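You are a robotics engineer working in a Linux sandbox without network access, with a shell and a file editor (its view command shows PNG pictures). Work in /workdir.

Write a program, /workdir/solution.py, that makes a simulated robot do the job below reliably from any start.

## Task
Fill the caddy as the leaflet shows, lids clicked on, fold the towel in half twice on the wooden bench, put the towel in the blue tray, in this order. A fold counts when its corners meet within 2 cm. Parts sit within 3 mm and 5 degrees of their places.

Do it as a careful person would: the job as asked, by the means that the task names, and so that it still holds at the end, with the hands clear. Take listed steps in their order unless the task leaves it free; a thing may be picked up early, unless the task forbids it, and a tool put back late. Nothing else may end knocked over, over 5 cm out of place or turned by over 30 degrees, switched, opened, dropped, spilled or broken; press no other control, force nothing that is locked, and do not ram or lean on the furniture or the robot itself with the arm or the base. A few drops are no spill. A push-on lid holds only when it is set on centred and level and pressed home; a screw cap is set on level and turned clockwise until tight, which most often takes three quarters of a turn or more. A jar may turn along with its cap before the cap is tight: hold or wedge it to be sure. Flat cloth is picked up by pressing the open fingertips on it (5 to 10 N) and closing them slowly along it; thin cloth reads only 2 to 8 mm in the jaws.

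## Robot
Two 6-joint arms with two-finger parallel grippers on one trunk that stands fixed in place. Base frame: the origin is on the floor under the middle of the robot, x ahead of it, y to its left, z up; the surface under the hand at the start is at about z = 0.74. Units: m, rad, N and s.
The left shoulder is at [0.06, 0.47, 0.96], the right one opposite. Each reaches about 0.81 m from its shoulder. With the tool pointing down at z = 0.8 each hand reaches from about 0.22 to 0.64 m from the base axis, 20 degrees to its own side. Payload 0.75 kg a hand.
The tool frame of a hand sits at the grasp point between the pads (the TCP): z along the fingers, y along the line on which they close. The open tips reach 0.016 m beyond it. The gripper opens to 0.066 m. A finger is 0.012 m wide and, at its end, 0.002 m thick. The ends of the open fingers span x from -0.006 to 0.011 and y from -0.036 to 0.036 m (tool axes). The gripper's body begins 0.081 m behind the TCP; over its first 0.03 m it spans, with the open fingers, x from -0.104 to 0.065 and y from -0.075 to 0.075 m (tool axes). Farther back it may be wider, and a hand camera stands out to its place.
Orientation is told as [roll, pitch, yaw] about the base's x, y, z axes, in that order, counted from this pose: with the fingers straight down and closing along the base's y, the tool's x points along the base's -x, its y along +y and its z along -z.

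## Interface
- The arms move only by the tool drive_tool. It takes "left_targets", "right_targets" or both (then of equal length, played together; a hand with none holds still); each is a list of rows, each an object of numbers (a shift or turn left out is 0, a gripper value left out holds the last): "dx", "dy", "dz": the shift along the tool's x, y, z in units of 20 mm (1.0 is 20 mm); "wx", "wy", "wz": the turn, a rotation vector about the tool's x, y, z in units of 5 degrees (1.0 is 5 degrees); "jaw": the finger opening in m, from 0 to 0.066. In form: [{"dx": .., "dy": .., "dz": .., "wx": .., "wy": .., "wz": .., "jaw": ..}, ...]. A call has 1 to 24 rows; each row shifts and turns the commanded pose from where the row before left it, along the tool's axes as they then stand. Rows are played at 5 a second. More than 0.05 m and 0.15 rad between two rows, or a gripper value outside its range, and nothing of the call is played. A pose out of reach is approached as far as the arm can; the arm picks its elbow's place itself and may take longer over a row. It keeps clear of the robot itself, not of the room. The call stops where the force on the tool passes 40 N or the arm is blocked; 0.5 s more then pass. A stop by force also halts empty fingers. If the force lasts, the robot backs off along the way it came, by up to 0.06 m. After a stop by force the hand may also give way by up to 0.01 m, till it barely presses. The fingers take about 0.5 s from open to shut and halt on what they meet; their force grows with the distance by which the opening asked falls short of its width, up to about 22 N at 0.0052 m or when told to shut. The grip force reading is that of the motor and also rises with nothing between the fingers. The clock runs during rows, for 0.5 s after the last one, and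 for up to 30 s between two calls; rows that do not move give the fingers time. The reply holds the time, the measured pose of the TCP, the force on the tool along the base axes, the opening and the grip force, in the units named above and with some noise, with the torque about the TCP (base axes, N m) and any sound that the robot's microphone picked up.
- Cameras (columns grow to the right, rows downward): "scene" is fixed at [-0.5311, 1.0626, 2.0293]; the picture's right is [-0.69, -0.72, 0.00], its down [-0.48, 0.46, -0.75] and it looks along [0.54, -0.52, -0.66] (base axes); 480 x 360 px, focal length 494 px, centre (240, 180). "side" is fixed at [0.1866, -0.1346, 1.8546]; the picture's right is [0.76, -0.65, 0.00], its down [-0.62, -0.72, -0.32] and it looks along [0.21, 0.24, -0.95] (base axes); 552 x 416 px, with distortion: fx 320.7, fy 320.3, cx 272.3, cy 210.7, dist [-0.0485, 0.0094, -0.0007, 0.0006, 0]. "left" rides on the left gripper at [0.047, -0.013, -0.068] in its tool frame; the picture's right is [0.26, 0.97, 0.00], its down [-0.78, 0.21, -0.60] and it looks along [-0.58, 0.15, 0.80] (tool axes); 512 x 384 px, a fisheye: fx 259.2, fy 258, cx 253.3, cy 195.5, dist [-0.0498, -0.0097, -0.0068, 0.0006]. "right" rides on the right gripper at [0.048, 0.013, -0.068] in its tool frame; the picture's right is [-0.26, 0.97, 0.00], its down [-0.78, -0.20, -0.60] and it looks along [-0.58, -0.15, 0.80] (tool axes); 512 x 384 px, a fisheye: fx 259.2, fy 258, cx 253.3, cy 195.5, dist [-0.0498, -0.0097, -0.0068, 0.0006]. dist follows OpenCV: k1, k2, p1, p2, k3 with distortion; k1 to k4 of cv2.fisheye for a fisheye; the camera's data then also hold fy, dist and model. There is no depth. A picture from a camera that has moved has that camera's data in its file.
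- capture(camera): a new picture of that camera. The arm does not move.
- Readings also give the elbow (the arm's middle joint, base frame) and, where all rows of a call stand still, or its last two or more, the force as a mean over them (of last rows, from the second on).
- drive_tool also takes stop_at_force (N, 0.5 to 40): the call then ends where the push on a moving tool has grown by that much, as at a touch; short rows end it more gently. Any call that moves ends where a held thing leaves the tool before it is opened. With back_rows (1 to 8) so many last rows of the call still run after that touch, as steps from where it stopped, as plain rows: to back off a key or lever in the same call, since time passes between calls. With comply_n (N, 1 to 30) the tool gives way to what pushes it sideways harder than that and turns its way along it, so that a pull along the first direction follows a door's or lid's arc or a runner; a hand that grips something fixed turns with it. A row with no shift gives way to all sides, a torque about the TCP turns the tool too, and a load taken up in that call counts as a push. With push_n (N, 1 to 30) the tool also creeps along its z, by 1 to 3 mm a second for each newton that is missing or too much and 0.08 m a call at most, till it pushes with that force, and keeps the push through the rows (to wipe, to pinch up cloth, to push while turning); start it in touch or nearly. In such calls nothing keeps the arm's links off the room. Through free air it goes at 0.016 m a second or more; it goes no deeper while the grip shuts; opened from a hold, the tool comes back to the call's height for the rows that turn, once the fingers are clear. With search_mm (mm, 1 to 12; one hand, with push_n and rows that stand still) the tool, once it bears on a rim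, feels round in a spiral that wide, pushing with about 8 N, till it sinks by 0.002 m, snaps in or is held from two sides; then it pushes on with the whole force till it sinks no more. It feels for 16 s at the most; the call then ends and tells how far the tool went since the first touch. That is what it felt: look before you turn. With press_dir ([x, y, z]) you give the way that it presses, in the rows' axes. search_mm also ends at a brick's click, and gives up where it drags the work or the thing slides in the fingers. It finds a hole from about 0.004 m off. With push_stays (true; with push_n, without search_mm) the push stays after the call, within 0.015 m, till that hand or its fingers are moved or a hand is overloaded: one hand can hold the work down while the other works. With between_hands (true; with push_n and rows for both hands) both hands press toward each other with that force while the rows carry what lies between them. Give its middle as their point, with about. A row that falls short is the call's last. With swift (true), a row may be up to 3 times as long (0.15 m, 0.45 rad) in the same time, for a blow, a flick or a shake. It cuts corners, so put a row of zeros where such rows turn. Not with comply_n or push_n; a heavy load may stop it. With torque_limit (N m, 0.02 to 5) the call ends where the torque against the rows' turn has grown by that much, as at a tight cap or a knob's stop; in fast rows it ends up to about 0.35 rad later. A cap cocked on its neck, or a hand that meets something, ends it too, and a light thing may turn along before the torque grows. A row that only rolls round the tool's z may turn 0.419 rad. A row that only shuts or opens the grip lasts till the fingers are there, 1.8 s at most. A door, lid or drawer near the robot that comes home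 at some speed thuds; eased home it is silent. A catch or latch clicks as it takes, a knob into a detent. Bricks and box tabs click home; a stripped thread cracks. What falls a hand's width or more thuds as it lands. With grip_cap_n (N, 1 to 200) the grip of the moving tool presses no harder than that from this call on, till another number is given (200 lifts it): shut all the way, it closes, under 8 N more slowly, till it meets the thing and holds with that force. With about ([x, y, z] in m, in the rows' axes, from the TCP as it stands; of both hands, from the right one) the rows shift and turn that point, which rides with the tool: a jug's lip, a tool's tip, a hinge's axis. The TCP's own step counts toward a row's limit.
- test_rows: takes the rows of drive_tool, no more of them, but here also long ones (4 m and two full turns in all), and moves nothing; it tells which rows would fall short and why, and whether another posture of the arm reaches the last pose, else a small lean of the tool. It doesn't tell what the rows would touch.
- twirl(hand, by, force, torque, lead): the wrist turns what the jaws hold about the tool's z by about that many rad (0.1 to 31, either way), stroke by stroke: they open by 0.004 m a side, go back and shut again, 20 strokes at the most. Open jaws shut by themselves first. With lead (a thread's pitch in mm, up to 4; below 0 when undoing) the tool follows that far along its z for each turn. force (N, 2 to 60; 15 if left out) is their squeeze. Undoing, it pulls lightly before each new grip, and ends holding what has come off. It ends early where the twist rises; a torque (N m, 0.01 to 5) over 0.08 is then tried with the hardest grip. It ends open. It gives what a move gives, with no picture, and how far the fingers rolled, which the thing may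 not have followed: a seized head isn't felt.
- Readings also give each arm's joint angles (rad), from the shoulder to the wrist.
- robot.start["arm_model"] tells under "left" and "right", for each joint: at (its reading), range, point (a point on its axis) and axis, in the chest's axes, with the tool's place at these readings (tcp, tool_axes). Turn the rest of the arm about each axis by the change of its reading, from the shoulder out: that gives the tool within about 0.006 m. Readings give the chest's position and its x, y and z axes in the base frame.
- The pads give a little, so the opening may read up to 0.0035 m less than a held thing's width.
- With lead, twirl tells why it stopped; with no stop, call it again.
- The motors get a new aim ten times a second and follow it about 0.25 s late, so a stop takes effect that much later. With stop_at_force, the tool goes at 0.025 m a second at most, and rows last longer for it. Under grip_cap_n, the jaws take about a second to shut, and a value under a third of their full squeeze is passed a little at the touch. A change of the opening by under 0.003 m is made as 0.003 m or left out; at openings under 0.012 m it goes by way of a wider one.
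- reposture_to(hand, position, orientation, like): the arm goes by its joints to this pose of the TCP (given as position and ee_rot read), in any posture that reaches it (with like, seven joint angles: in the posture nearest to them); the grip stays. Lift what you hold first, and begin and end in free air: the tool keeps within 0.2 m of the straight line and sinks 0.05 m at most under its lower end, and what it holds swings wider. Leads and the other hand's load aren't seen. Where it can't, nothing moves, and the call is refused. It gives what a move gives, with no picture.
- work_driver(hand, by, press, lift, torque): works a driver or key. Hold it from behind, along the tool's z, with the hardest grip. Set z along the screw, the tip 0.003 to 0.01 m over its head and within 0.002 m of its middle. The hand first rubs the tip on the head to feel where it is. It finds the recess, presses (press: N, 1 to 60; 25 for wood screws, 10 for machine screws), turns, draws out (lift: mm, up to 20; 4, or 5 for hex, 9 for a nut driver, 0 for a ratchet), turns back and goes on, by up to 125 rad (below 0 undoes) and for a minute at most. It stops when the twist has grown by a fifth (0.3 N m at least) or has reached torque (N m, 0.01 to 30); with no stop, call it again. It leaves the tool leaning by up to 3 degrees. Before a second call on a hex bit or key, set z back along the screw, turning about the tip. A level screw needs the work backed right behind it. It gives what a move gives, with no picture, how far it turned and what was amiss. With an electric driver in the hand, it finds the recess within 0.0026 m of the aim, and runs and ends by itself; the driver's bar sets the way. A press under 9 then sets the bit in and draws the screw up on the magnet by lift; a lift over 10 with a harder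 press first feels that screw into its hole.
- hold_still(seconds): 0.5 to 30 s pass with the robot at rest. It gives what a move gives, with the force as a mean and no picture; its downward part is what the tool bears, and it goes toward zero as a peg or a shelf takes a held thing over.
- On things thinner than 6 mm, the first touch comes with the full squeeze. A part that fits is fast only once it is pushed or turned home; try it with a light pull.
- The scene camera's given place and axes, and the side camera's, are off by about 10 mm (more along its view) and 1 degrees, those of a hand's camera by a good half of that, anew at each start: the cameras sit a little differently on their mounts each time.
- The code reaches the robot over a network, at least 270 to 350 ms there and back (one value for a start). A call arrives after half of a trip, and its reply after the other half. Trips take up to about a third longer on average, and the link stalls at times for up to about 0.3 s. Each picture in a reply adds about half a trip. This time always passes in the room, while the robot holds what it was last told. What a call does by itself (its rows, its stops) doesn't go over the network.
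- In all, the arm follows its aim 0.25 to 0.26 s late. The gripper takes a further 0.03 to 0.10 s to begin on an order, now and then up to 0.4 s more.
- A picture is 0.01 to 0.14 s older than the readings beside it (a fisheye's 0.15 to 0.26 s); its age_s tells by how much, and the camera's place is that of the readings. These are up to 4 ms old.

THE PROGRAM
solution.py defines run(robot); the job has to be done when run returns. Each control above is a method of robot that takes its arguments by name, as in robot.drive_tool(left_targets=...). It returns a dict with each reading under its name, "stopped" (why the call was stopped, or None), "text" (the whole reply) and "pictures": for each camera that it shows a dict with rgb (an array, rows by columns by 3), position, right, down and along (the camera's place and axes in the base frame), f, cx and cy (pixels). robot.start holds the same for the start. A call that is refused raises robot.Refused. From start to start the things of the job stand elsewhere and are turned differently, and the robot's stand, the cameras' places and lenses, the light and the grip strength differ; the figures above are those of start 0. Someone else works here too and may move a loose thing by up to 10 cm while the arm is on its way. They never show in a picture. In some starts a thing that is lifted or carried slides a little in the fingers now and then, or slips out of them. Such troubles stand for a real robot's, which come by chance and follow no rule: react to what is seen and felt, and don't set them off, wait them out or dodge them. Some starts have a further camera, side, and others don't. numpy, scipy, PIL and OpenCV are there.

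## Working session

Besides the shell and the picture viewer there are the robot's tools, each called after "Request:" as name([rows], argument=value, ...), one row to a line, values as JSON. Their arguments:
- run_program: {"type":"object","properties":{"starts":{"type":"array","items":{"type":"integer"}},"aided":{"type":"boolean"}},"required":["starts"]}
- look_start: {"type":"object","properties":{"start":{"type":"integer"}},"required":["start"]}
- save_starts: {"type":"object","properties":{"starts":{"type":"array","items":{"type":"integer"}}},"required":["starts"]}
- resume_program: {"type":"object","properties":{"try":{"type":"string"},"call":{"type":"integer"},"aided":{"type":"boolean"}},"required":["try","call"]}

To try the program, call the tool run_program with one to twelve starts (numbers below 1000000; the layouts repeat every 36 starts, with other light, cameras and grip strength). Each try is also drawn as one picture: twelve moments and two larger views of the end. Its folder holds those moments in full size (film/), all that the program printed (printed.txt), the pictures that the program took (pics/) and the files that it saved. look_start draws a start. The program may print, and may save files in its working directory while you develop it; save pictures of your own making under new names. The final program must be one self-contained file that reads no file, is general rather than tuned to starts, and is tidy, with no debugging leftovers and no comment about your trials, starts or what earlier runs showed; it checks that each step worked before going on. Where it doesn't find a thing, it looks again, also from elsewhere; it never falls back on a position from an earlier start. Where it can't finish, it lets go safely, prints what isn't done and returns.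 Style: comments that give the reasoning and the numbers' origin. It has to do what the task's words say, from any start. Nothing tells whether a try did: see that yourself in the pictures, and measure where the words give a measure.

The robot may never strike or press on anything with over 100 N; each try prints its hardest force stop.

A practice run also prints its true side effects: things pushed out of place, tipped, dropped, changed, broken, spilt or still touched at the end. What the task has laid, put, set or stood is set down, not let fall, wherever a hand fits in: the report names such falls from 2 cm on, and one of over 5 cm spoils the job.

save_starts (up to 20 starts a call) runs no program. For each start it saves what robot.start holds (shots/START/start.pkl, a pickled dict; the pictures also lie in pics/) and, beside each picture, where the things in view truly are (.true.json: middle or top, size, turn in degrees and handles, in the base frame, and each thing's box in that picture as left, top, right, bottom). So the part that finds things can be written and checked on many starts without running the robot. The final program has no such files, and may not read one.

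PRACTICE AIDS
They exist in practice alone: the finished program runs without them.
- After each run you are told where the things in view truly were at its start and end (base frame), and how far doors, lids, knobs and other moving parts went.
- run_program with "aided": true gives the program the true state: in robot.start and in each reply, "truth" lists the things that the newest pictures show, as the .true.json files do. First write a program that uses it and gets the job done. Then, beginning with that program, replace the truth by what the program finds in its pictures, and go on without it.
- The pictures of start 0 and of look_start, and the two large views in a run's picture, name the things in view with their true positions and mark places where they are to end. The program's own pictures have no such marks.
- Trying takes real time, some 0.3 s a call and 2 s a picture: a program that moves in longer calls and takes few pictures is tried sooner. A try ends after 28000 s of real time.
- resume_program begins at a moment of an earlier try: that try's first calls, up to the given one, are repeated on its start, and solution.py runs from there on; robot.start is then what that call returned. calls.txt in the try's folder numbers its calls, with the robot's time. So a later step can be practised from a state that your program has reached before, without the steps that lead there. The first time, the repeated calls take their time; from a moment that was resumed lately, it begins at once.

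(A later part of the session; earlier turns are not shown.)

```bash
cd /workdir; cat src/g_towel.py
```

```text
# ---------------------------------------------------------------- folding the towel

TRIES = 3
PACKET = np.array([0.16, 0.225])    # the towel folded twice; the second fold's loop takes up some length
INSET = {'left': 0.032, 'right': 0.026}     # from a hand to the towel's end; the left one keeps off the caddy
TO_CORNER = np.array([0.136, 0.031])    # from the tips to the corner that trails from them (the pleat takes 24 mm)
# The right fingertips' way for the second fold, counted from its end: towards the hem, along the crease and up
# (mm), then the hand's turn and lean (degrees). It stays within half the crease's length of the crease's middle,
# so the lying half is never tugged. It swings out over the hem, so the corners trail and aren't tucked under,
# and it rises by no more than 45 degrees, as the two layers part once they hang free.
SWING = [(62, -338, 132, -65, 0), (114, -285, 139, -35, 0), (140, -230, 137, -10, 0), (151, -178, 124, 10, 5),
         (145, -121, 105, 30, 10), (128, -77, 84, 45, 15), (97, -43, 65, 59, 20)]
# Two stops on its last stretch: the pose, where the trailing corner lies then in a fold that comes out true
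# (mm from the lying corner, as measured), and what share of a miss along each side the hand makes up for.
SWING_STOPS = [((60, -18, 45, 73, 22), (51, -57), (0.0, 0.35)), ((28, -4, 32, 82, 25), (28, -24), (0.9, 0.9))]


def find_towel_and_tray(rig):
    """The spread towel lies in the middle of the bench and the tray on its right, give or take 0.15 m."""
    for shift in ((0, 0, 0), (0.03, 0.06, 0.05), (0, -0.05, 0.08)):
        views = survey(rig, shift)
        towel = find_patch(views, cloth_evidence, Patch(rig.bench + [-0.08, 0, 0.002], 0, TOWEL), 0.14, 15 * DEG)
        tray = find_patch(views[1::2], tray_evidence,
                          Patch(at_height(rig.bench - [0.14, 0.365, 0], TRAY_RIM), 0, TRAY), 0.16, 30 * DEG)
        if towel and tray:
            return towel, tray
    raise Trouble(f"the {'tray' if towel else 'towel'} is nowhere to be seen")


def find_from_above(rig, what, evidence, guess, slack):
    """Finds a patch with the right hand's camera, from ever higher up. Returns it and the view."""
    right = rig.right
    for height, wider in ((0.93, 0.0), (1.0, 0.06), (1.07, 0.12)):
        # From beside its near half, the camera sees it between and behind the fingers.
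        rig.move(right, holding(right, at_height(guess.middle - AHEAD * 0.05, height), TOOL_DOWN), jaw=OPEN, rest=2)
        rig.robot.tag=what  #D
        view = rig.look(right)
        patch = find_patch([view], evidence, guess, slack + wider, (12 + 150 * wider) * DEG)
        if patch:
            return patch, view
    raise Trouble(f'the {what} is nowhere to be seen')


def crease_axes(arm, bearing):
    """The fingers close along the towel's short side; the left hand leans away from the caddy beside it."""
    return tool_axes(bearing - 90 * DEG, 15 * DEG if arm.side > 0 else 0.0, bearing + 90 * DEG)


def pinch_midline(rig, towel):
    """Takes the towel halfway along both short sides. Returns the two points, or None."""
    ahead, across = towel.ways
    points = {arm: towel.middle + across * arm.side * (TOWEL[1] / 2 - INSET[arm.name]) for arm in rig.arms}
    axes = {arm: crease_axes(arm, towel.bearing) for arm in rig.arms}
    width = 0.040   # the pleat is then deep enough to hold
    # From high up a hand sees both long edges; from low down it sees to the millimetre where it is on the checks.
    # The hands turn by way of straight ahead, as the other way round ends at the wrist's stop.
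    rig.play({arm: arm.path(*(holding(arm, at_height(points[arm], 0.97), facing)
                              for facing in (TOOL_DOWN, tool_axes(towel.bearing - 90 * DEG))), rest=2)
              for arm in rig.arms})
    rig.robot.tag='high'  #D
    high = {arm: rig.look(arm) for arm in rig.arms}
    there = find_patch(list(high.values()), cloth_evidence, towel, 0.06, 3 * DEG)
    if there is None or np.linalg.norm(there.middle - towel.middle) > 0.025:     # it has been moved
        return None
    middles = {arm: halfway(high[arm], points[arm], ahead, TOWEL[0]) for arm in rig.arms}
    if all(middle is None for middle in middles.values()):
        return None
    points = {arm: either(middles[arm], points[arm]) for arm in rig.arms}
    rig.play({arm: arm.path(holding(arm, at_height(points[arm], 0.815), axes[arm]), jaw=width, rest=2)
              for arm in rig.arms})
    rig.robot.tag='low'  #D
    for arm in rig.arms:
        low, outward, inset = rig.look(arm), across * arm.side, INSET[arm.name]
        point = either(same_spot(high[arm], points[arm], low), points[arm])
        points[arm] = point + outward * (either(cloth_end(low, point, outward, inset, 0.02), inset) - inset)
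    taken = pinch(rig, rig.arms, lambda arm, height, _: tips_at(at_height(points[arm], BENCH_Z + height), axes[arm]),
                  width, 9.0)
    return points if taken else None


def crease_place(towel, tray, caddy):
    """The middle of the first fold: level with the tray, no nearer than the hands can lean, and with
    room for a finger between the towel's ends and the tray and the caddy, as far as these leave any."""
    right = tray.grid(0.01)[..., 1].max() + 0.03 + TOWEL[1] / 2
    left = surfaces([caddy])[:, 1].min() - 0.02 - TOWEL[1] / 2
    y = np.clip(towel.middle[1], right, left) if right < left else max(0.4 * left + 0.6 * right, right - 0.012)
    return np.array([np.clip(tray.middle[0] - 0.09, 0.31, 0.375), y, BENCH_Z])


def first_fold(rig, caddy):
    """Lifts the towel by its midline, so that the halves hang together, and lays it down with the crease nearest.

    Both hands keep their hold. Returns where their tips are and the tray.
    """
    for _ in range(TRIES):
        towel, tray = find_towel_and_tray(rig)
        log_towel(rig,'start')  #D
        points = pinch_midline(rig, towel)
        if points:
            break
        rig.play({arm: arm.path(holding(arm, at_height(arm.goal[0], 0.97), TOOL_DOWN)) for arm in rig.arms})
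    else:
        raise Trouble('the towel cannot be picked up')
    half = np.linalg.norm(points[rig.left] - points[rig.right]) / 2 - 0.002     # a little slack
    ends = {arm: crease_place(towel, tray, caddy) + LEFT * arm.side * half for arm in rig.arms}

    def pose(arm, back, height, lean=0.0):
        # The left hand, which lets go first, leans so that its pleat falls away from the cloth.
        lean *= DEG if arm is rig.left else DEG * RLEAN
        return holding(arm, ends[arm] + [back, 0, height], turn(-LEFT * lean) @ crease_axes(arm, 0.0))

    # It hangs 0.14 m from the tips.
    carry_cloth(rig, {arm: arm.path(holding(arm, at_height(points[arm], 0.905), crease_axes(arm, towel.bearing)),
                                    step=0.015, rest=0) for arm in rig.arms})
    carry_cloth(rig, {arm: arm.path(pose(arm, 0.20, 0.17), step=0.015, rest=6) for arm in rig.arms})
    # The hem first meets the bench at a shallow angle, so that both layers trail the same way;
    # then the hands sink no faster than they draw, which keeps the cloth from piling up.
    paths = {}
    for arm in rig.arms:
        stops = [arm.goal, pose(arm, 0.11, 0.115), pose(arm, 0.05, 0.045, 10), pose(arm, 0, 0.012, 25)]
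        rows = [row for a, b, count in zip(stops, stops[1:], (8, 11, 5)) for row in between(a, b, count, 0.0)]
        paths[arm] = rows + rows[-1:] * 5
    carry_cloth(rig, paths)
    log_towel(rig,'fold 1')  #D
    return ends, tray


def draw_aside(rig, ends, tray):
    """Draws the folded towel along until the right hand can reach its left end, where the left hand then lets go.

    The right end rises clear of the tray. Returns where the left hand held it.
    """
    left, right = rig.arms
    span = np.linalg.norm(ends[left] - ends[right])
    # The second fold comes half a span from the left hand, and wants room for a tilted hand beside the tray.
    y = min(ends[left][1], tray.grid(0.01)[..., 1].max() + 0.08 + span / 2, 0.085)
    count = max(8, int((ends[left][1] - y) / 0.012))
    paths = {left: [], right: []}
    for share in np.arange(1, count + 1) / count:
        point, height = ends[left] + LEFT * (y - ends[left][1]) * share, 0.012 + 0.098 * min(1, 2 * share)
        apart = math.sqrt(span ** 2 - height ** 2) - 0.11 * height      # the crease sags, so it spans less
        paths[left].append((*holding(left, point + UP * 0.012, left.goal[1]), 0.0))
        paths[right].append((*holding(right, point + [0, -apart, height], crease_axes(right, 0.0)), 0.0))
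    carry_cloth(rig, paths)
    release_cloth(rig, [left])
    return point


def watch_corner(rig, held):
    """Puts the left hand where it sees the hem and leaves room for the right one.

    Returns the lying half's outer corner and the bearing of its short side.
    """
    left = rig.left
    rig.move(left, holding(left, held + [0.03, 0.07, 0.16], tool_axes(-45 * DEG)), jaw=OPEN, rest=0)
    for offset, slack in (((0.075, 0.14, 0.195), 0.05), ((0.04, 0.14, 0.23), 0.12)):
        rig.move(left, holding(left, held + offset, tool_axes(0, 20 * DEG, -90 * DEG)), rest=2)
        rig.robot.tag='static'  #D
        view = rig.look(left)
        corner = cloth_corner(view, held + [TO_CORNER[0], 0.02, 0], 0.0, slack)
        if corner is not None:
            near, far = (cloth_end(view, corner - LEFT * back, AHEAD, 0.0, 0.045) for back in (0.02, 0.13))
            bearing = 0.0 if near is None or far is None else math.atan2(far - near, 0.11)
            return either(cloth_corner(view, corner, bearing, 0.01), corner), bearing
    raise Trouble("the towel's corner is nowhere to be seen")


def second_fold(rig, held):
    """The right hand, which still has the crease, brings its end over onto the other, watched by the left one.

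    Returns the folded towel and whether its corners were seen to meet.
    """
    left, right = rig.arms
    corner, bearing = watch_corner(rig, held)
    C=log_towel(rig,'drawn'); print('seen static',((corner-C[2:].mean(0))[:2]*1000).round(),'bearing %.1f'%(bearing/DEG))  #D
    ways = about_z(bearing).T[:2]
    lying = Patch(corner - PACKET / 2 @ ways, bearing, PACKET)

    def pose(ahead, across, height, yaw, lean):
        tips = at_height(corner + (np.array([ahead, across]) / 1000 - TO_CORNER + shift) @ ways, BENCH_Z + height / 1000)
        return holding(right, tips, tool_axes(bearing + yaw * DEG, lean * DEG, bearing + (yaw - 90) * DEG))

    def swing(*stops, step=0.012):
        for stop in stops:      # with a halt at each, in which the cloth comes to rest
            carry_cloth(rig, {right: right.path(pose(*stop), step=step, rest=2)})

    stops = SWING
    for attempt in range(TRIES):
        shift = np.zeros(2)
        for stop, expected, share in SWING_STOPS:
            swing(*stops, stop)
            stops, expected = [], np.array(expected) / 1000
            C=log_towel(rig,'p4' if share[0]==0 else 'p5')  #D
            # The top half turns by twice the angle by which the fold is still askew.
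            seen = cloth_corner(rig.look(left), corner + expected @ ways, bearing - stop[0] / 200, 0.06, lying)
            miss = None if seen is None else ways @ (seen - corner) - expected
            if miss is not None:
                # Drawn towards the robot, the corner also swings to the left, by 0.6 of that.
                made_up = miss * share
                shift += np.clip([-made_up[0], -made_up[1] - 0.6 * made_up[0]], (-0.015, -0.008), (0.015, 0.025))
            print('seen',seen is not None and (((seen-C[:2].mean(0))[:2]*1000).round(),(miss*1000).round()),(shift*1000).round())  #D
        # Cloth cannot be pushed back, and a wrinkle in the hem drops out only when it is lifted again.
        true = miss is not None and abs(miss[0]) < 0.028 and -0.035 < miss[1] + 0.6 * miss[0] < 0.018
        if true or attempt == TRIES - 1:
            break
        stops = SWING[:1:-1] + SWING[1:]
    # The tips stay high until they are there, or they would drag the lying half along.
    for height in (28, 15):
        swing((0, 0, height, 90, 25), step=0.008)
        log_towel(rig,'p6' if height==28 else 'p7'); show(rig,right)  #D
    release_cloth(rig, [right], way=unit(UP + 0.15 * ways[0]))     # cloth that hangs on a finger isn't drawn back then
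    rig.robot.tag='laid'  #D
    outer = cloth_corner(rig.look(left), corner, bearing, 0.04)
    print('seen outer',outer is not None and ((outer-corner)[:2]*1000).round(),true)  #D
    rig.move(left, (np.array([0.36, 0.30, 1.0]), TOOL_DOWN))
    return lying, true and outer is not None and np.linalg.norm(outer - corner) < 0.02


def scoop_loop(rig, packet, point, tray, width):
    """Takes the folded towel by the loop of its second fold, which holds all four layers together.

    The hand is tilted, so that the lower tip gets under the loop. It takes no more than the loop, as the upper
    tip would otherwise gather more of the top layers than the lower one of the bottom, and shift the corners.
    Returns the point held and the tilt, or None.
    """
    right, gap, depth = rig.right, 0.010, 0.87 * width - 0.014      # the lower tip goes from gap outside to depth inside
    ahead, across = packet.ways
    # At the rim's height the lower finger stands out by 14 mm, and 1 mm more for each degree of tilt.
    room = (point - tray.middle) @ tray.ways[1] - TRAY[1] / 2 - gap - 0.008
    tilt = np.clip((room - 0.014) / 0.001, 0, 30) * DEG
    axes = right.leaned(point + across * depth + UP * TIP, tool_axes(packet.bearing, tilt, packet.bearing + 90 * DEG), ahead)

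    def pose(_, height, jaw):   # the lower tip slides along the bench while the upper one comes down
        lower = point + across * (depth - (gap + depth) * jaw / width) + UP * height
        return tips_at(lower + axes[:, 1] * jaw / 2, axes)

    rig.move(right, pose(right, 0.06, width), pose(right, 0.03, width), step=0.02, jaw=width, rest=2)
    rig.robot.tag='hover'  #D
    end = cloth_end(rig.look(right), point + UP * 0.008, -across, 0.0, 0.025)   # it bulges 8 mm over the bench
    print('scoop room %.3f %.0f'%(room,tilt/DEG),end)  #D
    if end is None:
        return None
    point = point - across * end
    return (point + across * depth, tilt) if pinch(rig, [right], pose, width, 2.0) else None


def put_in_tray(rig, packet, tray):
    """Draws the towel over the tray's rim by its last fold. Hanging free, its layers would fan out."""
    right = rig.right
    for width in (0.036, 0.040, 0.045, 0.052):
        tray, _ = find_from_above(rig, 'tray', tray_evidence, tray, 0.11)
        packet, view = find_from_above(rig, 'folded towel', cloth_evidence, packet, 0.05)
        if width==0.036: log_towel(rig,'fold 2')  #D
        across = packet.ways[1]
        loop, open_end = (packet.middle + way * either(cloth_end(view, at_height(packet.middle, BENCH_Z + height), way,
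                                                                 PACKET[1] / 2), PACKET[1] / 2)
                          for way, height in ((-across, 0.018), (across, 0.003)))
        taken = scoop_loop(rig, packet, at_height(loop, BENCH_Z), tray, width)
        if taken:
            break
    else:
        raise Trouble('the folded towel cannot be picked up')
    held, tilt = taken
    print('four jaw',right.opening)  #D
    line = tray.middle + tray.ways[0] * np.clip((held - tray.middle) @ tray.ways[0], -0.018, 0.018)

    def tips(point, z, bearing=tray.bearing, tilt=tilt):
        return holding(right, at_height(point, z), tool_axes(bearing, tilt, bearing + 90 * DEG))

    # The open end has to drop in 10 mm clear of the left wall, which is 0.103 m from the middle.
    end = 0.103 - 0.010 - (open_end - held) @ across
    carry_cloth(rig, {right: right.path(tips(held - across * 0.015, 0.79, packet.bearing),
                                        tips(held - across * 0.06, 0.84, packet.bearing),
                                        tips(line + tray.ways[1] * 0.02, 0.84),
                                        tips(line + tray.ways[1] * end, TRAY_FLOOR + 0.04), step=0.012)})
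    log_towel(rig,'across')  #D
    # The towel is a little longer than the tray is wide, so the loop is set down inside the right wall.
    rig.move(right, tips(line - tray.ways[1] * 0.078, TRAY_FLOOR + 0.022, tilt=5 * DEG), step=0.008)
    release_cloth(rig, [right], 0.02)
    tray, view = find_from_above(rig, 'tray', tray_or_cloth_evidence, tray, 0.02)
    log_towel(rig,'in tray')  #D
    if not lies_in(view, tray):
        raise Trouble("the towel doesn't lie wholly in the tray")
```

```bash
cd /workdir; cat src/a_base.py
```

```text
import copy
import functools
import math

import cv2
import numpy as np
from scipy.optimize import least_squares
from scipy.spatial.transform import Rotation

DEG = math.pi / 180
UP = np.array([0.0, 0.0, 1.0])
BENCH_Z = 0.74
OPEN = 0.066    # widest opening of the jaws
TIP = 0.016     # the fingertips reach this far beyond the TCP
TOOL_DOWN = np.diag([-1.0, 1.0, -1.0])
SIDE = {'left': 1, 'right': -1}


class Trouble(Exception):
    """A step cannot be finished; the text says why."""


# ---------------------------------------------------------------- geometry

def turn(vector):
    return cv2.Rodrigues(np.array(vector, float))[0]


def turns(vectors):
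    return Rotation.from_rotvec(vectors).as_matrix()


def turn_of(matrix):
    return Rotation.from_matrix(matrix).as_rotvec()


def about_z(angle):
    return turn(UP * angle)


def along(angle):
    return np.array([math.cos(angle), math.sin(angle), 0.0])


def angle_of(vector):
    return math.atan2(vector[1], vector[0])


def wrap(angle, period=2 * math.pi):
    return (angle + period / 2) % period - period / 2


def unit(vector):
    return vector / (np.linalg.norm(vector, axis=-1, keepdims=True) + 1e-12)


def either(found, expected):
    return expected if found is None else found


def at_height(point, z):
    return np.array([point[0], point[1], z])


def tool_axes(yaw=0.0, lean=0.0, towards=None):
    """Fingers down and turned by yaw, then leaned so that they point towards that bearing."""
    towards = yaw if towards is None else towards
    return turn(np.cross(along(towards), UP) * lean) @ about_z(yaw) @ TOOL_DOWN


def between(first, last, count, jaw):
    """So many rows (position, axes, jaw) that lead evenly from one pose to the other."""
    twist = turn_of(last[1] @ first[1].T)
    return [(first[0] + (last[0] - first[0]) * t, turn(twist * t) @ first[1], jaw)
            for t in np.arange(1, count + 1) / count]


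class Camera:
    """A hand camera (OpenCV's fisheye model) at a place."""

    def __init__(self, lens, position, axes):
        self.lens, self.position, self.axes = lens, position, axes
        self.focal = np.array([lens['f'], lens['fy']])
        self.centre = np.array([lens['cx'], lens['cy']])

    def moved(self, shift=0.0, twist=(0.0, 0.0, 0.0)):
        return Camera(self.lens, self.position + shift, turn(twist) @ self.axes)

    def _stretch(self, angle):
        square, k = np.minimum(angle, 1.35) ** 2, self.lens['dist']   # the series fails past 1.35 rad
        return 1 + square * (k[0] + square * (k[1] + square * (k[2] + square * k[3])))

    def project(self, points):
        local = (points - self.position) @ self.axes
        radius = np.hypot(local[..., 0], local[..., 1]) + 1e-12
        angle = np.arctan2(radius, local[..., 2])
        return local[..., :2] * (angle * self._stretch(angle) / radius)[..., None] * self.focal + self.centre

    def rays(self, pixels):
        flat = (np.asarray(pixels, float) - self.centre) / self.focal
        angle = radius = np.linalg.norm(flat, axis=-1, keepdims=True) + 1e-12
        for _ in range(10):
            angle = radius / self._stretch(angle)
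        return np.concatenate([flat * np.sin(angle) / radius, np.cos(angle)], -1) @ self.axes.T

    def on_plane(self, pixels, z=BENCH_Z):
        rays = self.rays(pixels)
        return self.position + rays * (z - self.position[2]) / np.minimum(rays[..., 2:], -1e-3)


def sample(image, pixels, border=cv2.BORDER_REPLICATE):
    """The image's values at these pixel places (any array of them), interpolated."""
    flat = np.asarray(pixels, np.float32).reshape(-1, 2)
    count = len(flat)
    rows = np.resize(flat, (count // 1000 + 1, 1000, 2))    # remap takes under 32767 a side
    values = cv2.remap(image, rows, None, cv2.INTER_LINEAR, borderMode=border)
    return values.reshape(-1, *image.shape[2:])[:count].reshape(pixels.shape[:-1] + image.shape[2:])


def fill_hull(mask, pixels, value=1):
    corners = np.round(np.clip(pixels, -3000, 3000) * 8).astype(np.int32).reshape(-1, 2)
    cv2.fillConvexPoly(mask, cv2.convexHull(corners), value, shift=3)


def grow(mask, pixels):
    """The mask widened by so many pixels, or narrowed if the number is negative."""
    disc = cv2.getStructuringElement(cv2.MORPH_ELLIPSE, (2 * abs(pixels) + 1,) * 2)
    return (cv2.dilate if pixels > 0 else cv2.erode)(mask.astype(np.uint8), disc) > 0


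# ---------------------------------------------------------------- the gripper as its own camera sees it

def finger_edges():
    """Points and directions along the outline of the open fingers' ends, and each one's side."""
    corners = np.array([[[8.61, 1, 16], [14.67, 14.03, -14]],       # mm, tool axes, from the pad's face;
                        [[8.61, 0, 16], [-1.31, 0, 16]],            # measured in the hand cameras' pictures
                        [[-1.31, 0, 16], [-11.78, 2.75, -14]]]) / 1000 + [0, OPEN / 2, 0]
    steps = np.linspace(0.15, 0.85, 9)[:, None]
    points = np.vstack([a + (b - a) * steps for a, b in corners])
    ways = np.repeat(unit(corners[:, 1] - corners[:, 0]) * [[-1], [1], [1]], len(steps), 0)
    mirror = [1, -1, 1]
    return np.vstack([points * mirror, points]), np.vstack([ways * mirror, ways]), np.repeat([-1, 1], len(points))


def find_mount(picture, side):
    """The camera's true place on the gripper (tool axes), from the black fingers' outline."""
    axes = np.array([[0.256 * side, 0.967, 0], [-0.776, 0.205 * side, -0.596], [-0.576, 0.153 * side, 0.803]]).T
    told = Camera(picture, np.array([0.0475, -0.0126 * side, -0.0685]), Rotation.from_matrix(axes).as_matrix())
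    light = cv2.GaussianBlur(picture['rgb'].astype(np.float32), (0, 0), 0.7).max(-1)
    points, ways, sides = finger_edges()

    def outline(x):
        camera = told.moved(x[:3], x[3:])
        pixels = camera.project(points)
        tangent = unit(camera.project(points + ways * 1e-3) - pixels)
        return pixels, tangent[:, ::-1] * [-1, 1] * sides[:, None]

    # Mounts are off by 5 mm or so, which is many pixels at this range: search a grid first.
    grid = np.mgrid[-20:21:2, -20:21:2, -24:25:3].reshape(3, -1).T / 1000
    normals = outline(np.zeros(6))[1][::2]
    pixels = told.project(points[::2] - grid[:, None])
    soft = np.log(cv2.GaussianBlur(light, (0, 0), 1.5) + 15)
    contrast = sample(soft, pixels + 4 * normals) - sample(soft, pixels - 4 * normals)
    x = np.r_[grid[np.argmax(contrast.sum(1))], 0, 0, 0]
    for span in (8, 4, 2):
        pixels, normals = outline(x)
        steps = np.arange(-span - 1.5, span + 1.51, 0.25)
        profile = sample(light, pixels[:, None] + normals[:, None] * steps[:, None])
        rise = (profile[:, 6:] - profile[:, :-6]) / (profile[:, :-6] + 60) ** 0.3
        found = pixels + normals * steps[3:-3][np.argmax(rise, 1), None]
        x = least_squares(lambda x: np.r_[((outline(x)[0] - found) * normals).sum(1), x[:3] * 43, x[3:] * 250],
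                          x, loss='soft_l1', x_scale=1e-3).x
    return told.moved(x[:3], x[3:])


# Sections through a finger from its tip back: z, x from and to, y from and to (mm, from the pad's face).
FINGER = np.array([[16, -1.5, 8.7, 0, 1.5], [-14, -12, 14.8, 2, 14.2], [-42, -21, 25, 5, 29], [-70, -30, 27, 8, 40]])


def finger_sections(opening):
    """Corners of the sections of both fingers (finger, section, corner, xyz) in tool axes."""
    one = np.array([[[x, y + opening * 500, z] for x in (x0, x1) for y in (y0, y1)] for z, x0, x1, y0, y1 in FINGER])
    return np.array([one, one * [1, -1, 1]]) / 1000


def hidden_pixels(mount, opening, shape):
    """Where a hand camera sees its own fingers, or nothing as the lens's circle ends."""
    mask = np.zeros(shape, np.uint8)
    for finger in finger_sections(opening):
        for a, b in zip(finger, finger[1:]):
            for t in (0, 0.25, 0.5, 0.75):
                fill_hull(mask, mount.project(np.vstack([a + (b - a) * t, a + (b - a) * (t + 0.25)])))
    rows, columns = np.indices(shape)
    return (mask > 0) | (np.hypot(columns - mount.centre[0], rows - mount.centre[1]) > 0.96 * mount.focal[0])


# ---------------------------------------------------------------- the arms

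# Friction holds a joint until its command is this far ahead (measured by stepping to and fro).
PLAY = np.array([0.27, 0.40, 0.30, 0.08, 0.06, 0.22]) * DEG
SHOULDER_PLAY = 1.25 * DEG      # for each metre of reach, as the shoulder's friction grows with its load
STIFFNESS = np.array([250, 250, 227, 100, 70, 70])    # N m per rad, measured by pressing on the bench
LOWEST_ELBOW = np.array([0.302, 0.047])     # out and up from the shoulder at that joint's end (from the arm's model)
FOREARM = 0.30
SPARE_REACH = 0.018     # kept for droop and control


def camera_place(picture):
    axes = np.array([picture['right'], picture['down'], picture['along']]).T
    return np.array(picture['position']), Rotation.from_matrix(axes).as_matrix()


def step_between(first, second):
    """The shift and the turn from one pose to the other, in the axes of the first."""
    return first[1].T @ (second[0] - first[0]), turn_of(first[1].T @ second[1])


def as_row(shift, twist):
    return dict(zip(('dx', 'dy', 'dz', 'wx', 'wy', 'wz'), map(float, (*(shift / 0.02), *(twist / (5 * DEG))))))


class Arm:
    """One arm: its kinematics, its last readings and what is known about their error."""

    def __init__(self, robot, name):
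        start = robot.start
        self.robot, self.name, self.side = robot, name, SIDE[name]
        self.shoulder = np.array([0.06, 0.47 * self.side, 0.96])
        model = start['arm_model'][name]
        self.real = [i for i, axis in enumerate(model['axis']) if np.linalg.norm(axis) > 0.5]   # one is a dummy
        self.joint_axes, self.joint_points, self.zero, self.limits = (
            np.array(model[key], float)[self.real] for key in ('axis', 'point', 'at', 'range'))
        chest = np.array(start['chest position'])
        self.joint_points += chest
        self.tool = np.array(model['tcp']) + chest, Rotation.from_matrix(np.array(model['tool_axes']).T).as_matrix()
        self.hand_length = np.linalg.norm(np.cross(self.tool[0] - self.joint_points[4], self.joint_axes[4]))
        self.mount = find_mount(start['pictures'][name], self.side)
        self.wrist_error = np.zeros(3)
        self.wood = None
        self.read(start)
        position, axes = camera_place(start['pictures'][name])
        self.from_camera = axes.T @ (self.reading[0] - position), axes.T @ self.reading[1]
        self.jaw, self.droop = OPEN, np.zeros(6)
        self.halt()
        self.command = self.reading[0], TOOL_DOWN    # the hands start out told to point straight down

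    def read(self, reply):
        def value(key):
            return np.array(reply[f'{self.name}_{key}'], float)
        self.reading = value('position'), Rotation.from_euler('xyz', value('ee_rot')).as_matrix() @ TOOL_DOWN
        self.joints, self.force = value('joint angles')[self.real], value('contact_force')
        self.opening = float(value('opening'))

    def read_camera(self, picture):
        """A picture tells the newest pose; the arm creeps on for a moment after a move."""
        position, axes = camera_place(picture)
        self.reading = position + axes @ self.from_camera[0], axes @ self.from_camera[1]

    def forward(self, joints):
        """The tool's position, axes and Jacobian at these joint angles."""
        axes, shift, spins, pivots = np.eye(3), np.zeros(3), [], []
        for axis, point, angle in zip(self.joint_axes, self.joint_points, joints - self.zero):
            spins.append(axes @ axis)
            pivots.append(axes @ point + shift)
            step = turn(axis * angle)
            shift, axes = shift + axes @ (point - step @ point), axes @ step
        position = axes @ self.tool[0] + shift
        return position, axes @ self.tool[1], np.vstack([np.cross(spins, position - pivots).T, np.array(spins).T])

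    def inverse(self, position, axes, joints):
        """Joint angles near the given ones for this pose, and whether they reach it."""
        for _ in range(30):
            here, facing, jacobian = self.forward(joints)
            error = np.r_[position - here, turn_of(axes @ facing.T)]
            if np.abs(error).max() < 2e-5:
                return joints, True
            step = np.linalg.solve(jacobian.T @ jacobian + 1e-5 * np.eye(6), jacobian.T @ error)
            joints = joints + step / max(1.0, np.abs(step).max() / 0.4)
        return joints, False

    def wrist_axes(self, joints):
        return self.forward(joints)[2][3:, 3:].T

    def skew(self, joints):
        """The turn from the read to the true tool axes. It acts like offsets of the three wrist joints."""
        first, second, third = map(turn, self.wrist_axes(joints) * self.wrist_error[:, None])
        return first @ second @ third

    @property
    def position(self):
        return self.reading[0]

    @property
    def axes(self):
        return self.skew(self.joints) @ self.reading[1]

    def solve(self, position, axes, joints):
        """The joint readings at which the tool truly has this pose, and whether the arm gets there."""
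        for _ in range(2):
            joints, reached = self.inverse(position, self.skew(joints).T @ axes, joints)
        return joints, reached

    def spare_reach(self, position, axes):
        """How much farther out the wrist could go than it is in this true pose."""
        skew = about_z(angle_of(position - self.shoulder) - angle_of(self.position - self.shoulder))
        skew = skew @ self.skew(self.joints) @ skew.T
        wrist = position - skew.T @ axes[:, 2] * self.hand_length - self.shoulder
        wrist = np.array([math.hypot(*wrist[:2]), wrist[2]])
        if angle_of(wrist) > angle_of(LOWEST_ELBOW):
            return np.linalg.norm(LOWEST_ELBOW) + FOREARM - np.linalg.norm(wrist)
        return FOREARM - np.linalg.norm(wrist - LOWEST_ELBOW) if wrist[0] > LOWEST_ELBOW[0] else FOREARM

    def leaned(self, position, axes, way=None):
        """These axes, with the fingers leaned along that way (or outward) just enough to reach the position."""
        way = unit((position - self.shoulder) * [1, 1, 0]) if way is None else way
        for lean in np.arange(0, 60 * DEG, DEG):
            leaning = turn(np.cross(way, UP) * lean) @ axes
            if self.spare_reach(position, leaning) >= SPARE_REACH:
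                break
        return leaning

    def row(self, position, axes, jaw, push=0.0):
        """The drive_tool row to this true pose, pressing down with so many newtons.

        The command leads each joint by its friction, its droop and what it gives under the push.
        """
        joints, _ = self.solve(position, axes, self.aim)
        play = np.maximum(PLAY, np.eye(6)[1] * SHOULDER_PLAY * math.hypot(*(position - self.shoulder)[:2]))
        self.lead = np.clip(self.lead + 20 * (joints - self.aim), -play, play)
        jacobian = self.forward(joints)[2]
        extra = jacobian @ (self.lead + self.droop - push * jacobian[2] / STIFFNESS)
        steps = step_between(self.command, (position + extra[:3], turn(extra[3:]) @ self.skew(joints).T @ axes))
        # A row may step 0.05 m and 0.15 rad; what is left over goes into the next one.
        shift, twist = (step / max(1.0, np.linalg.norm(step) / most) for step, most in zip(steps, (0.049, 0.147)))
        self.command = self.command[0] + self.command[1] @ shift, self.command[1] @ turn(twist)
        self.aim, self.goal, self.jaw = joints, (position, axes), jaw
        return {**as_row(shift, twist), 'jaw': float(jaw)}

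    def meets_body(self, joints):
        """Whether the robot keeps the hand out of this posture, or out of a press from it, to spare its own body."""
        position, axes, _ = self.forward(joints)
        if position[0] > 0.30:
            return False
        poses = [self.command, (np.array([0.36, position[1], 0.95]), axes), (position - [0.009, 0, 0.01], axes)]
        rows = [as_row(*step_between(*pair)) for pair in zip(poses, poses[1:])]
        return "robot's body" in self.robot.test_rows(**{f'{self.name}_targets': rows})['text']

    def learn_droop(self):
        """In free air, whatever the joints miss their aim by is droop, unless the robot has cut a command short."""
        joints, _ = self.inverse(*self.reading, self.joints)
        missed = self.droop + self.aim - joints
        self.droop, self.aim = np.clip(missed, -3 * DEG, 3 * DEG), joints
        if (missed != self.droop).any():
            extra = self.forward(joints)[2] @ (self.lead + self.droop)
            self.command = self.reading[0] + extra[:3], turn(extra[3:]) @ self.reading[1]

    def halt(self):
        """After a stop the robot takes the measured pose as its command."""
        self.command, self.goal, self.lead = self.reading, (self.position, self.axes), np.zeros(6)
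        self.aim, _ = self.inverse(*self.reading, self.joints)

    def path(self, *poses, step=0.035, jaw=None, rest=1):
        """Rows (position, axes, jaw) straight on through these poses; axes of None stay as they are."""
        position, axes = self.goal
        rows = []
        for target, facing in poses:
            twist = np.zeros(3) if facing is None else turn_of(facing @ axes.T)
            count = max(1, math.ceil(np.linalg.norm(target - position) / step), math.ceil(np.linalg.norm(twist) / 0.11))
            rows += between((position, axes), (target, turn(twist) @ axes), count, self.jaw if jaw is None else jaw)
            position, axes, _ = rows[-1]
        return rows + rows[-1:] * rest


# ---------------------------------------------------------------- pictures

def wood_colour(colours):
    """The yellowest of the common colours on the bench: the towel, tray and leaflet are all bluer than wood."""
    blues = np.arange(-1.2, 0.4, 0.01)
    shares = np.array([np.mean(np.abs(colours[:, 1] - blue) < 0.05) for blue in blues])
    first = np.argmax(shares > min(0.12, 0.9 * shares.max()))
    blue = blues[first + np.argmax(shares[first:first + 15])]
    return np.median(colours[np.abs(colours[:, 1] - blue) < 0.08], 0)


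class View:
    """A hand camera's picture with the arm's state at that moment.

    Its tint holds log(R/G), log(B/G) and the mean log brightness, all relative to the bench's wood,
    so that they don't depend on the light or on the camera's colour cast.
    """

    def __init__(self, arm, picture):
        self.arm, self.joints, self.reading, self.opening = arm, arm.joints, arm.reading, arm.opening
        self.rgb = picture['rgb']
        self.hidden = hidden_pixels(arm.mount, arm.opening, self.rgb.shape[:2])
        self.place(arm.axes)
        logs = np.log(cv2.GaussianBlur(self.rgb.astype(np.float32), (0, 0), 0.8) + 8)
        colours = np.dstack([logs[..., 0] - logs[..., 1], logs[..., 2] - logs[..., 1], logs.mean(-1)])
        if arm.wood is None:
            bench = self.camera.project(np.mgrid[0.3:0.8:0.005, -0.58:0.6:0.005, BENCH_Z:1].reshape(3, -1).T)
            shown = sample((~self.hidden).astype(np.float32), bench, cv2.BORDER_CONSTANT) > 0.99
            arm.wood = wood_colour(sample(colours, bench[shown]))
        self.wood = arm.wood
        for width in (1.3, 1.0, 0.7):
            near = colours[(np.abs(colours - self.wood) < np.array([0.09, 0.15, 0.45]) * width).all(-1) & ~self.hidden]
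            if len(near) > 3000:
                self.wood = np.median(near, 0)
        self.tint = (colours - self.wood).astype(np.float32)

    def place(self, axes):
        self.axes = axes
        mount = self.arm.mount
        self.camera = Camera(mount.lens, self.reading[0] + axes @ mount.position, axes @ mount.axes)

    def hide(self, points):
        """Leaves out what lies behind the thing that these points span."""
        mask = self.hidden.astype(np.uint8)
        fill_hull(mask, self.camera.project(points))
        self.hidden = mask > 0

    def clear(self):
        """1 where an edge can be measured: away from the fingers and the picture's rim."""
        return np.pad(~grow(self.hidden, 3)[3:-3, 3:-3], 3).astype(np.float32)

    def smooth(self):
        return cv2.GaussianBlur(self.rgb.astype(np.float32), (0, 0), 0.7)

    def contrast(self):
        """The colour gradient's products xx, xy and yy, scaled so that faint edges count nearly as much as hard ones."""
        soft = cv2.GaussianBlur(self.smooth, (0, 0), 1.0)
        down, right = np.gradient(soft, axis=(0, 1))
        tensor = np.dstack([(a * b).sum(-1) for a, b in ((right, right), (right, down), (down, down))])
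        return tensor * self.clear[..., None] / (np.sqrt(tensor[..., :1] + tensor[..., 2:]) + 3) ** 1.3

    def paints(self):
        """For each paint, 1 where it shows and -1 where it doesn't. The limits hold 98 in 100 of its pixels."""
        red, blue, light = np.moveaxis(self.tint, -1, 0)
        warm = (red > 0.14) & (red < 0.55)
        rules = {'red': red > 0.55,
                 'blue': (red < -0.12) & (blue > 0.58),
                 'yellow': (np.abs(red) < 0.14) & (blue < -0.65) & (light > -1.2),
                 'orange': warm & (blue < -0.8) & (light > blue - 0.05),
                 'brown': warm & (blue < -0.25) & (light < np.minimum(blue - 0.05, -0.8)),
                 'white': (red > -0.36) & (red < -0.03) & (blue > 0.12) & (blue < 0.55) & (light > -0.9),
                 'caddy': (red + 0.27 * blue > 0.07) & (red < 0.4) & (np.abs(blue) < 0.5) & (light < 0.05),
                 'hollow': light < cv2.GaussianBlur(light, (0, 0), 14) - 0.1,
                 'wood': self.is_wood()}
        return {paint: np.where(rule, 1.0, -1.0) for paint, rule in rules.items()}

    def is_wood(self):
        red, blue, light = np.moveaxis(self.tint, -1, 0)
        return (np.abs(red) < 0.085) & (np.abs(blue) < 0.17) & (np.abs(light) < 0.6) & ~self.hidden

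    def at(self, points, image):
        """What this image of the view holds where these points show; 0 where they cannot be seen."""
        image = np.where(self.hidden if image.ndim == 2 else self.hidden[..., None], 0, image).astype(np.float32)
        return sample(image, self.camera.project(points), cv2.BORDER_CONSTANT)


# ---------------------------------------------------------------- the robot

class Rig:
    """The robot's controls, in true poses."""

    def __init__(self, robot):
        self.robot = robot
        self.left, self.right = self.arms = [Arm(robot, name) for name in SIDE]
        self.text = ''

    def call(self, control, **arguments):
        reply = getattr(self.robot, control)(**arguments)
        for arm in self.arms:
            arm.read(reply)
        self.text += reply['text']
        return reply

    def play(self, paths, free=True, **options):
        """Plays the arms' paths together. False if the robot stopped short."""
        self.text = ''
        length = max(map(len, paths.values()))
        for first in range(0, length, 24):
            rows = {f'{arm.name}_targets': [arm.row(*path[min(i, len(path) - 1)])
                                            for i in range(first, min(first + 24, length))]
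                    for arm, path in paths.items()}
            if self.call('drive_tool', **rows, **options)['stopped'] or 'out of reach' in self.text:
                for arm in paths:
                    arm.halt()
                return False
        if free:
            for arm in paths:
                arm.learn_droop()
        return True

    def move(self, arm, *poses, step=0.035, jaw=None, rest=1, **options):
        return self.play({arm: arm.path(*poses, step=step, jaw=jaw, rest=rest)}, **options)

    def grip(self, arms, openings):
        """Works the fingers through these openings while the arms stay as they are. False if cut short."""
        self.text = ''
        rows = [{'jaw': float(jaw)} for jaw in openings]
        stopped = self.call('drive_tool', **{f'{arm.name}_targets': rows for arm in arms})['stopped']
        for arm in arms:
            arm.jaw = rows[-1]['jaw']
            if stopped:
                arm.halt()
        return not stopped

    def look(self, arm):
        picture = self.robot.capture(camera=arm.name)['pictures'][arm.name]
        arm.read_camera(picture)
        return View(arm, picture)
```

```bash
cd /workdir; cat src/f_cloth.py src/i_run.py; cat dev/x.py; cat dev/sc2.py dev/tr.py dev/pk.py dev/build.py
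```

```text
# ---------------------------------------------------------------- handling cloth

AHEAD, LEFT = np.eye(3)[:2]


def tips_at(point, axes):
    """The pose that has the fingertips at this point."""
    return point - axes[:, 2] * TIP, axes


def holding(arm, tips, axes):
    """The pose that has the fingertips at this point, leaned as little as the arm's reach allows."""
    return tips_at(tips, arm.leaned(tips + UP * TIP, axes))


def holds_cloth(*arms):
    return all(arm.opening > 0.0008 for arm in arms)    # a layer reads 1 mm


def carry_cloth(rig, paths):
    if not rig.play(paths):
        raise Trouble('an arm was stopped while it carried the towel')
    if not holds_cloth(*paths):
        raise Trouble('the towel slipped out of the fingers')


def release_cloth(rig, arms, opening=0.024, way=None):
    """Opens a little, so that the fingers don't spread the cloth, and draws them out along their length or that way."""
    rig.grip(arms, [opening] * 3)
    rig.play({arm: arm.path((arm.goal[0] + either(way, -arm.goal[1][:, 2]) * 0.06, None), step=0.012, rest=0)
              for arm in arms})


def pinch(rig, arms, pose, width, push):
    """Presses the open fingertips down with so many newtons and shuts them slowly.

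    pose(arm, height, jaw) is the hand's pose with the tips that far over the bench and that far apart.
    True if every hand has cloth after a short lift; else they let go.
    """
    def sink(height, step):
        return {arm: arm.path(pose(arm, height, width), step=step, jaw=width) for arm in arms}

    def row(arm, jaw, force):
        return *pose(arm, ground[arm], jaw), jaw, force

    ground = dict.fromkeys(arms, 0.0)
    if (rig.play(sink(0.02, 0.015)) and rig.play(sink(0.016, 0.01))
            and rig.play({arm: rows[:-1] + [row(arm, width, max(3.0, push / 2))] * 2 for arm, rows in sink(0, 0.005).items()},
                         free=False)):
        # The cloth's thickness and the height's error are now in the reading: push on from there.
        ground = {arm: arm.position[2] - arm.goal[0][2] for arm in arms}
        rig.play({arm: [row(arm, width, push)] for arm in arms}, free=False)
        if len(arms)==1: rig.robot.tag='touch'; rig.look(arms[0]); show(rig,arms[0],'touch')  #D
        jaws = [*np.arange(width - 0.0035, 0, -0.0035), 0, 0, 0]    # smaller steps than 3 mm are left out
        for _ in range(3):      # cloth that shifts between the pads can stop the call
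            if rig.play({arm: [row(arm, jaw, push) for jaw in jaws] for arm in arms}, free=False):
                break
            jaws = [jaw for jaw in jaws if jaw < max(arm.opening for arm in arms)] + [0]
        if len(arms)==1: rig.robot.tag='shut'; rig.look(arms[0]); show(rig,arms[0],'shut')  #D
        rig.play({arm: [row(arm, 0, push / 2)] + arm.path(pose(arm, ground[arm] + 0.02, 0), step=0.007) for arm in arms})
        print('pinched',[arm.opening for arm in arms])  #D
        if holds_cloth(*arms):
            return True
        rig.play({arm: arm.path(pose(arm, 0.008, 0), step=0.01) for arm in arms})
    release_cloth(rig, arms)
    return False


# ---------------------------------------------------------------- the job

def let_go(rig, filler):
    """Sets down what the hands hold and takes them up, clear of the work."""
    try:
        if filler.item:
            filler.put_down()
        arms = [arm for arm in rig.arms if arm.jaw < 0.001 and not filler.item]     # shut on the towel
        if arms:
            rig.play({arm: arm.path(holding(arm, at_height(arm.goal[0], BENCH_Z + 0.035), arm.goal[1]), step=0.012)
                      for arm in arms}, free=False)
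            release_cloth(rig, arms)
        rig.play({arm: arm.path(holding(arm, at_height(arm.goal[0], max(arm.goal[0][2], 0.95)), arm.goal[1]), step=0.015)
                  for arm in rig.arms})
    except (Trouble, rig.robot.Refused) as trouble:
        print(f'The hands could not be cleared: {trouble}.')


def run(robot):
    rig = Rig(robot)
    filler = Filler(rig)
    undone = ['filling the caddy', 'the first fold', 'the second fold', 'putting the towel in the tray']
    try:
        filler.fill()
        undone.pop(0)
        ends, tray = first_fold(rig, filler.caddy)
        undone.pop(0)
        packet, corners_meet = second_fold(rig, draw_aside(rig, ends, tray))
        undone.pop(0)
        put_in_tray(rig, packet, tray)
        print('Done: the caddy is filled and the folded towel lies in the tray.' if corners_meet else
              "The caddy is filled and the towel is in the tray, but the second fold's corners were not seen to meet.")
    except (Trouble, robot.Refused) as trouble:
        print(f"Stopped, as {trouble}. Not done: {', '.join(undone)}.")
        let_go(rig, filler)
# experiment harness: final modules plus logging
import sys,os,glob,pickle; sys.path[:0]=['/workdir/dev']
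import numpy as np
np.set_printoptions(precision=4, suppress=True, linewidth=200)
for f in sorted(glob.glob('/workdir/src/[a-z]_*.py')): exec(compile(open(f).read(),f,'exec'),globals())
def startno(): return int(os.getcwd().split('start')[-1].split('_')[0])
class Spy:
    def __init__(s,robot):
        s.r=robot; s.start=robot.start; s.Refused=robot.Refused; s.log=[]; s.pics=[]; s.last=robot.start; s.tag=''; s.truth=robot.start.get('truth')
        sys.stdout=open('out.txt','w',buffering=1)
    def __getattr__(s,name):
        def f(**kw):
            r=getattr(s.r,name)(**kw); s.log.append(dict(name=name,kw=kw,reply={k:v for k,v in r.items() if k!='pictures'})); s.truth=r.get('truth')
            if 'left_position' in r: s.last=r
            if name=='capture':
                p=dict(r['pictures'][kw['camera']]); p.update(cam=kw['camera'],tag=s.tag,truth=r.get('truth'),reading={k:v for k,v in s.last.items() if k not in('pictures','truth','text')},call=len(s.log)); s.pics.append(p)
            if r.get('stopped'): print(f'[{len(s.log)}] STOPPED',r['stopped'])
            for l in r['text'].split('\n'):
                if 'heard' in l or 'short' in l: print(f'[{len(s.log)}]',l[:200])
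            return r
        return f
    def save(s): pickle.dump(dict(start=s.start,log=s.log,pics=s.pics),open('log.pkl','wb'))
    def thing(s,name): return [t for t in s.truth or [] if t['name']==name]
def show(rig,arm,tag=''):
    print(f"[{len(rig.robot.log)}] t={rig.robot.last['t']} {tag} {arm.name[0]} p={arm.position} e={((arm.position-arm.goal[0])*1000).round(1)} eR={np.degrees(turn_of(arm.axes@arm.goal[1].T)).round(1)} F={arm.force} jaw={arm.opening}")
def log_towel(rig,tag,cam='scene'):
    sp=rig.robot; sp.tag=tag; sp.capture(camera=cam); t=sp.thing('towel')
    if not t: print(tag,'towel not seen'); return
    t=t[0]; C=np.array(t['own_corners']); d=lambda i,j:int(1000*np.linalg.norm(C[i]-C[j]))
    print(f'[{len(sp.log)}]',tag,'corners',(C*1000).round().astype(int).tolist(),'top',t['top_z'],'open',t['lies_open'],'d01',d(0,1),'d23',d(2,3),'d03',d(0,3),'d12',d(1,2),{k:v for k,v in t.items() if k not in('name','centre','corners','own_corners','top_z','lies_open','box')} or ''); return C
def snap(rig,tag,*arms):
    C=log_towel(rig,tag)
    for a in arms: rig.look(a)
    return C
def tell(rig,tag,s,q,T=None):
    T=[t for t in (T or rig.robot.truth or []) if s.name in t['name'] and 'centre' in t]; txt=''
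    if T:
        h=getattr(s,'height',0.03 if s.name=='caddy' else 0.265); c=s.world(UP*h/2); t=min(T,key=lambda t:np.linalg.norm(t['centre']-c))
        txt=f"err {((c-t['centre'])*1000).round(1)} true {t['centre']} tilt {t.get('tilt')}"+''.join(f' {k}={v}' for k,v in t.items() if k not in('name','centre','size','yaw','tilt','foot_top_z','box'))
    print(f'[{len(rig.robot.log)}] {tag} {s.name} q={q:.2f} tilt={np.degrees(s.axes[:2,2]).round(1)}',txt)
_look=Rig.look
def _spylook(rig,arm):
    v=_look(rig,arm); P=getattr(rig.robot,'pics',None)
    if isinstance(P,list) and P: P[-1]['view']=dict(wood=v.wood,position=v.camera.position,axes=v.camera.axes,hidden=np.packbits(v.hidden),tool=(v.reading[0],v.axes))
    return v
Rig.look=_spylook
def view_of(p):
    v=View.__new__(View); d=p['view']; v.rgb=p['rgb']; v.wood=d['wood']; v.hidden=np.unpackbits(d['hidden'])[:384*512].reshape(384,512)>0
    v.camera=Camera(p,d['position'],d['axes']); v.reading=d['tool']; v.axes=d['tool'][1]
    logs=np.log(cv2.GaussianBlur(v.rgb.astype(np.float32),(0,0),0.8)+8)
    v.tint=(np.dstack([logs[...,0]-logs[...,1],logs[...,2]-logs[...,1],logs.mean(-1)])-v.wood).astype(np.float32); return v
exec(open('/workdir/dev/x.py').read())
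from sheet import load,sheet
R=[]
for d in sorted(glob.glob('/workdir/runs/06[4-9]*')+glob.glob('/workdir/runs/07*')):
    if int(d.split('/')[-1][:3])<int(sys.argv[1]): continue
    L=load(d.split('/')[-1]); P=L['pics']
    def C(call):
        t=[t for t in L['log'][call-1]['reply'].get('truth') or [] if t['name']=='towel']
        return np.array(t[0]['own_corners'])*1000 if t else None
    ks=[i for i,p in enumerate(P) if p['tag']=='touch']
    for n,k in enumerate(ks):
        p=P[k]; v=view_of(p); pos,axes=p['view']['tool']; w=p['reading']['right_opening']
        lower=pos+axes@[0.0036,-w/2,TIP]; across=unit(axes[:,1]*[1,1,0]); ahead=np.cross(across,UP)
        g=cloth_end(v,at_height(lower,lower[2]+0.008),-across,-0.012,0.022)
        q=P[k+1]; jaw=q['reading']['right_opening']; pos2,axes2=q['view']['tool']; end=(pos2+axes2@[0.0036,0,TIP]-lower)
        c0=C(p['call']); last=n==len(ks)-1 and any(x['tag']=='across' for x in P)
        c1=C([x['call'] for x in P if x['tag']=='across'][0]-2) if last else None
        rel=lambda c:(c-c[3])[:3,:2]
        s=(rel(c1)-rel(c0)) if last else None
        far=(c0[2:].mean(0)-lower*1000)
        R.append((d[-3:],n,g,jaw,s,p['rgb'],q['rgb']))
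        print(d[-3:],n,'w%.0f'%(w*1000),'gap',g and round(-g*1000),'travel %.0f'%(end@across*1000),'z %.1f %.1f'%(lower[2]*1000-740,end[2]*1000),'jaw %.1f'%(jaw*1000),'len %.0f hem %.0f'%(far@across,far@ahead),'c1-c0',(c0[1]-c0[0])[:2],'shift',s[0] if last else 'MISS',s[1] if last else '')
pickle.dump(R,open('sc2.pkl','wb'))
import sys,re,glob,numpy as np
# transfer summary: change of c0,c1,c2 relative to c3 since fold 2
f=lambda v:','.join(str(int(round(x))) for x in v)
lo,hi=int(sys.argv[1]),int(sys.argv[2]) if len(sys.argv)>2 else 999
for d in sorted(glob.glob('/workdir/runs/*')):
    name=d.split('/')[-1]
    if not lo<=int(name[:3])<=hi: continue
    C={};top={};o=name.replace('start',''); ex=''
    for l in open(d+'/out.txt'):
        m=re.match(r'\[(\d+)\] (.*) corners (\[\[.*\]\]) top (\S+)',l)
        if m: C[m[2]]=np.array(eval(m[3])); top[m[2]]=float(m[4])*1000-740
        if re.search('VAR',l): o+=' '+l.strip()[4:]
        if re.search('STOP|out of reach',l): ex+=' !'+l.strip()[:60]
        if 'four jaw' in l: o+=' j%.1f'%(1000*float(l.split()[2]))
    rel=lambda t:(C[t]-C[t][3])[:3,:2]
    for t in('shut','held','up','across','in tray'):
        if t in C and 'fold 2' in C: r=rel(t)-rel('fold 2'); o+=f" |{t} "+(f(r[:2,1]) if t!='in tray' else ' '.join(f(v) for v in r)+f" top {top[t]:.0f} z {f(C[t][:,2]-745)}")
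    print(o+ex[:150])
import sys,re,glob,numpy as np
# peel summary: static corner drift, corner relative to the tips, result
f=lambda v:','.join(str(int(round(x))) for x in v)
for d in sorted(glob.glob(f'/workdir/runs/{sys.argv[1]}*'),key=lambda d:int(re.search(r'start(\d+)',d)[1])):
    C={};T={};top={};o=d.split('start')[-1]; ex=''
    for l in open(d+'/out.txt'):
        m=re.match(r'\[(\d+)\] (.*) corners (\[\[.*\]\]) top (\S+)',l)
        if m: C[m[2]]=np.array(eval(m[3])); top[m[2]]=float(m[4])*1000-740
        m=re.match(r'tip (.*?) (\[.*?\])',l)
        if m: T[m[1]]=np.array(eval(m[2]))
        if re.search('VAR',l): o+=' '+l.strip()[4:]
        if re.search('STOP|out of reach',l): ex+=' !'+l.strip()[:60]
        if 'four jaw' in l: ex+=' j%.1f'%(1000*float(l.split()[2]))
    st=lambda t:C[t][2:,:2].mean(0); mv=lambda t:C[t][:2].mean(0)
    if 'fold 1' in C: c=C['fold 1']; o+=f" f1 {f((c[1]-c[0])[:2])} {f((c[2]-c[3])[:2])}"
    tags=[t for t in('p5','p6','p7','fold 2') if t in C]
    if 'drawn' in C: o+=f" st {f(st('drawn'))} "+' '.join(f(st(t)-st('drawn')) for t in tags)
    o+=' len '+' '.join('%.0f'%np.linalg.norm(mv(t)-T[t]) for t in T if t in C)
    for t in('p4','p5'):
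        if t in C: o+=f" |{t} {f(mv(t)[:2]-st(t))}"
    for t in('fold 2','in tray'):
        if t in C: c=C[t]; o+=f" |{t} "+' '.join(f((c[i]-c[3])[:2]) for i in range(3))+f" S={max(np.linalg.norm(a-b) for a in c for b in c):.0f} top {top[t]:.0f}"
    print(o+ex[:150])
    if len(sys.argv)>2: print('    ',' | '.join(re.sub(r'\s+',' ',l[5:].strip()) for l in open(d+'/out.txt') if l.startswith('seen')))
import glob,re,sys
s=''.join(open(f).read() for f in sorted(glob.glob('/workdir/src/[a-z]_*.py')))
s=''.join(l for l in s.splitlines(True) if not l.rstrip().endswith('#D'))
compile(s,'solution.py','exec'); open(sys.argv[1] if len(sys.argv)>1 else '/workdir/solution.py','w').write(s); print(len(s.splitlines()),'lines; longest',max(map(len,s.splitlines())))
```

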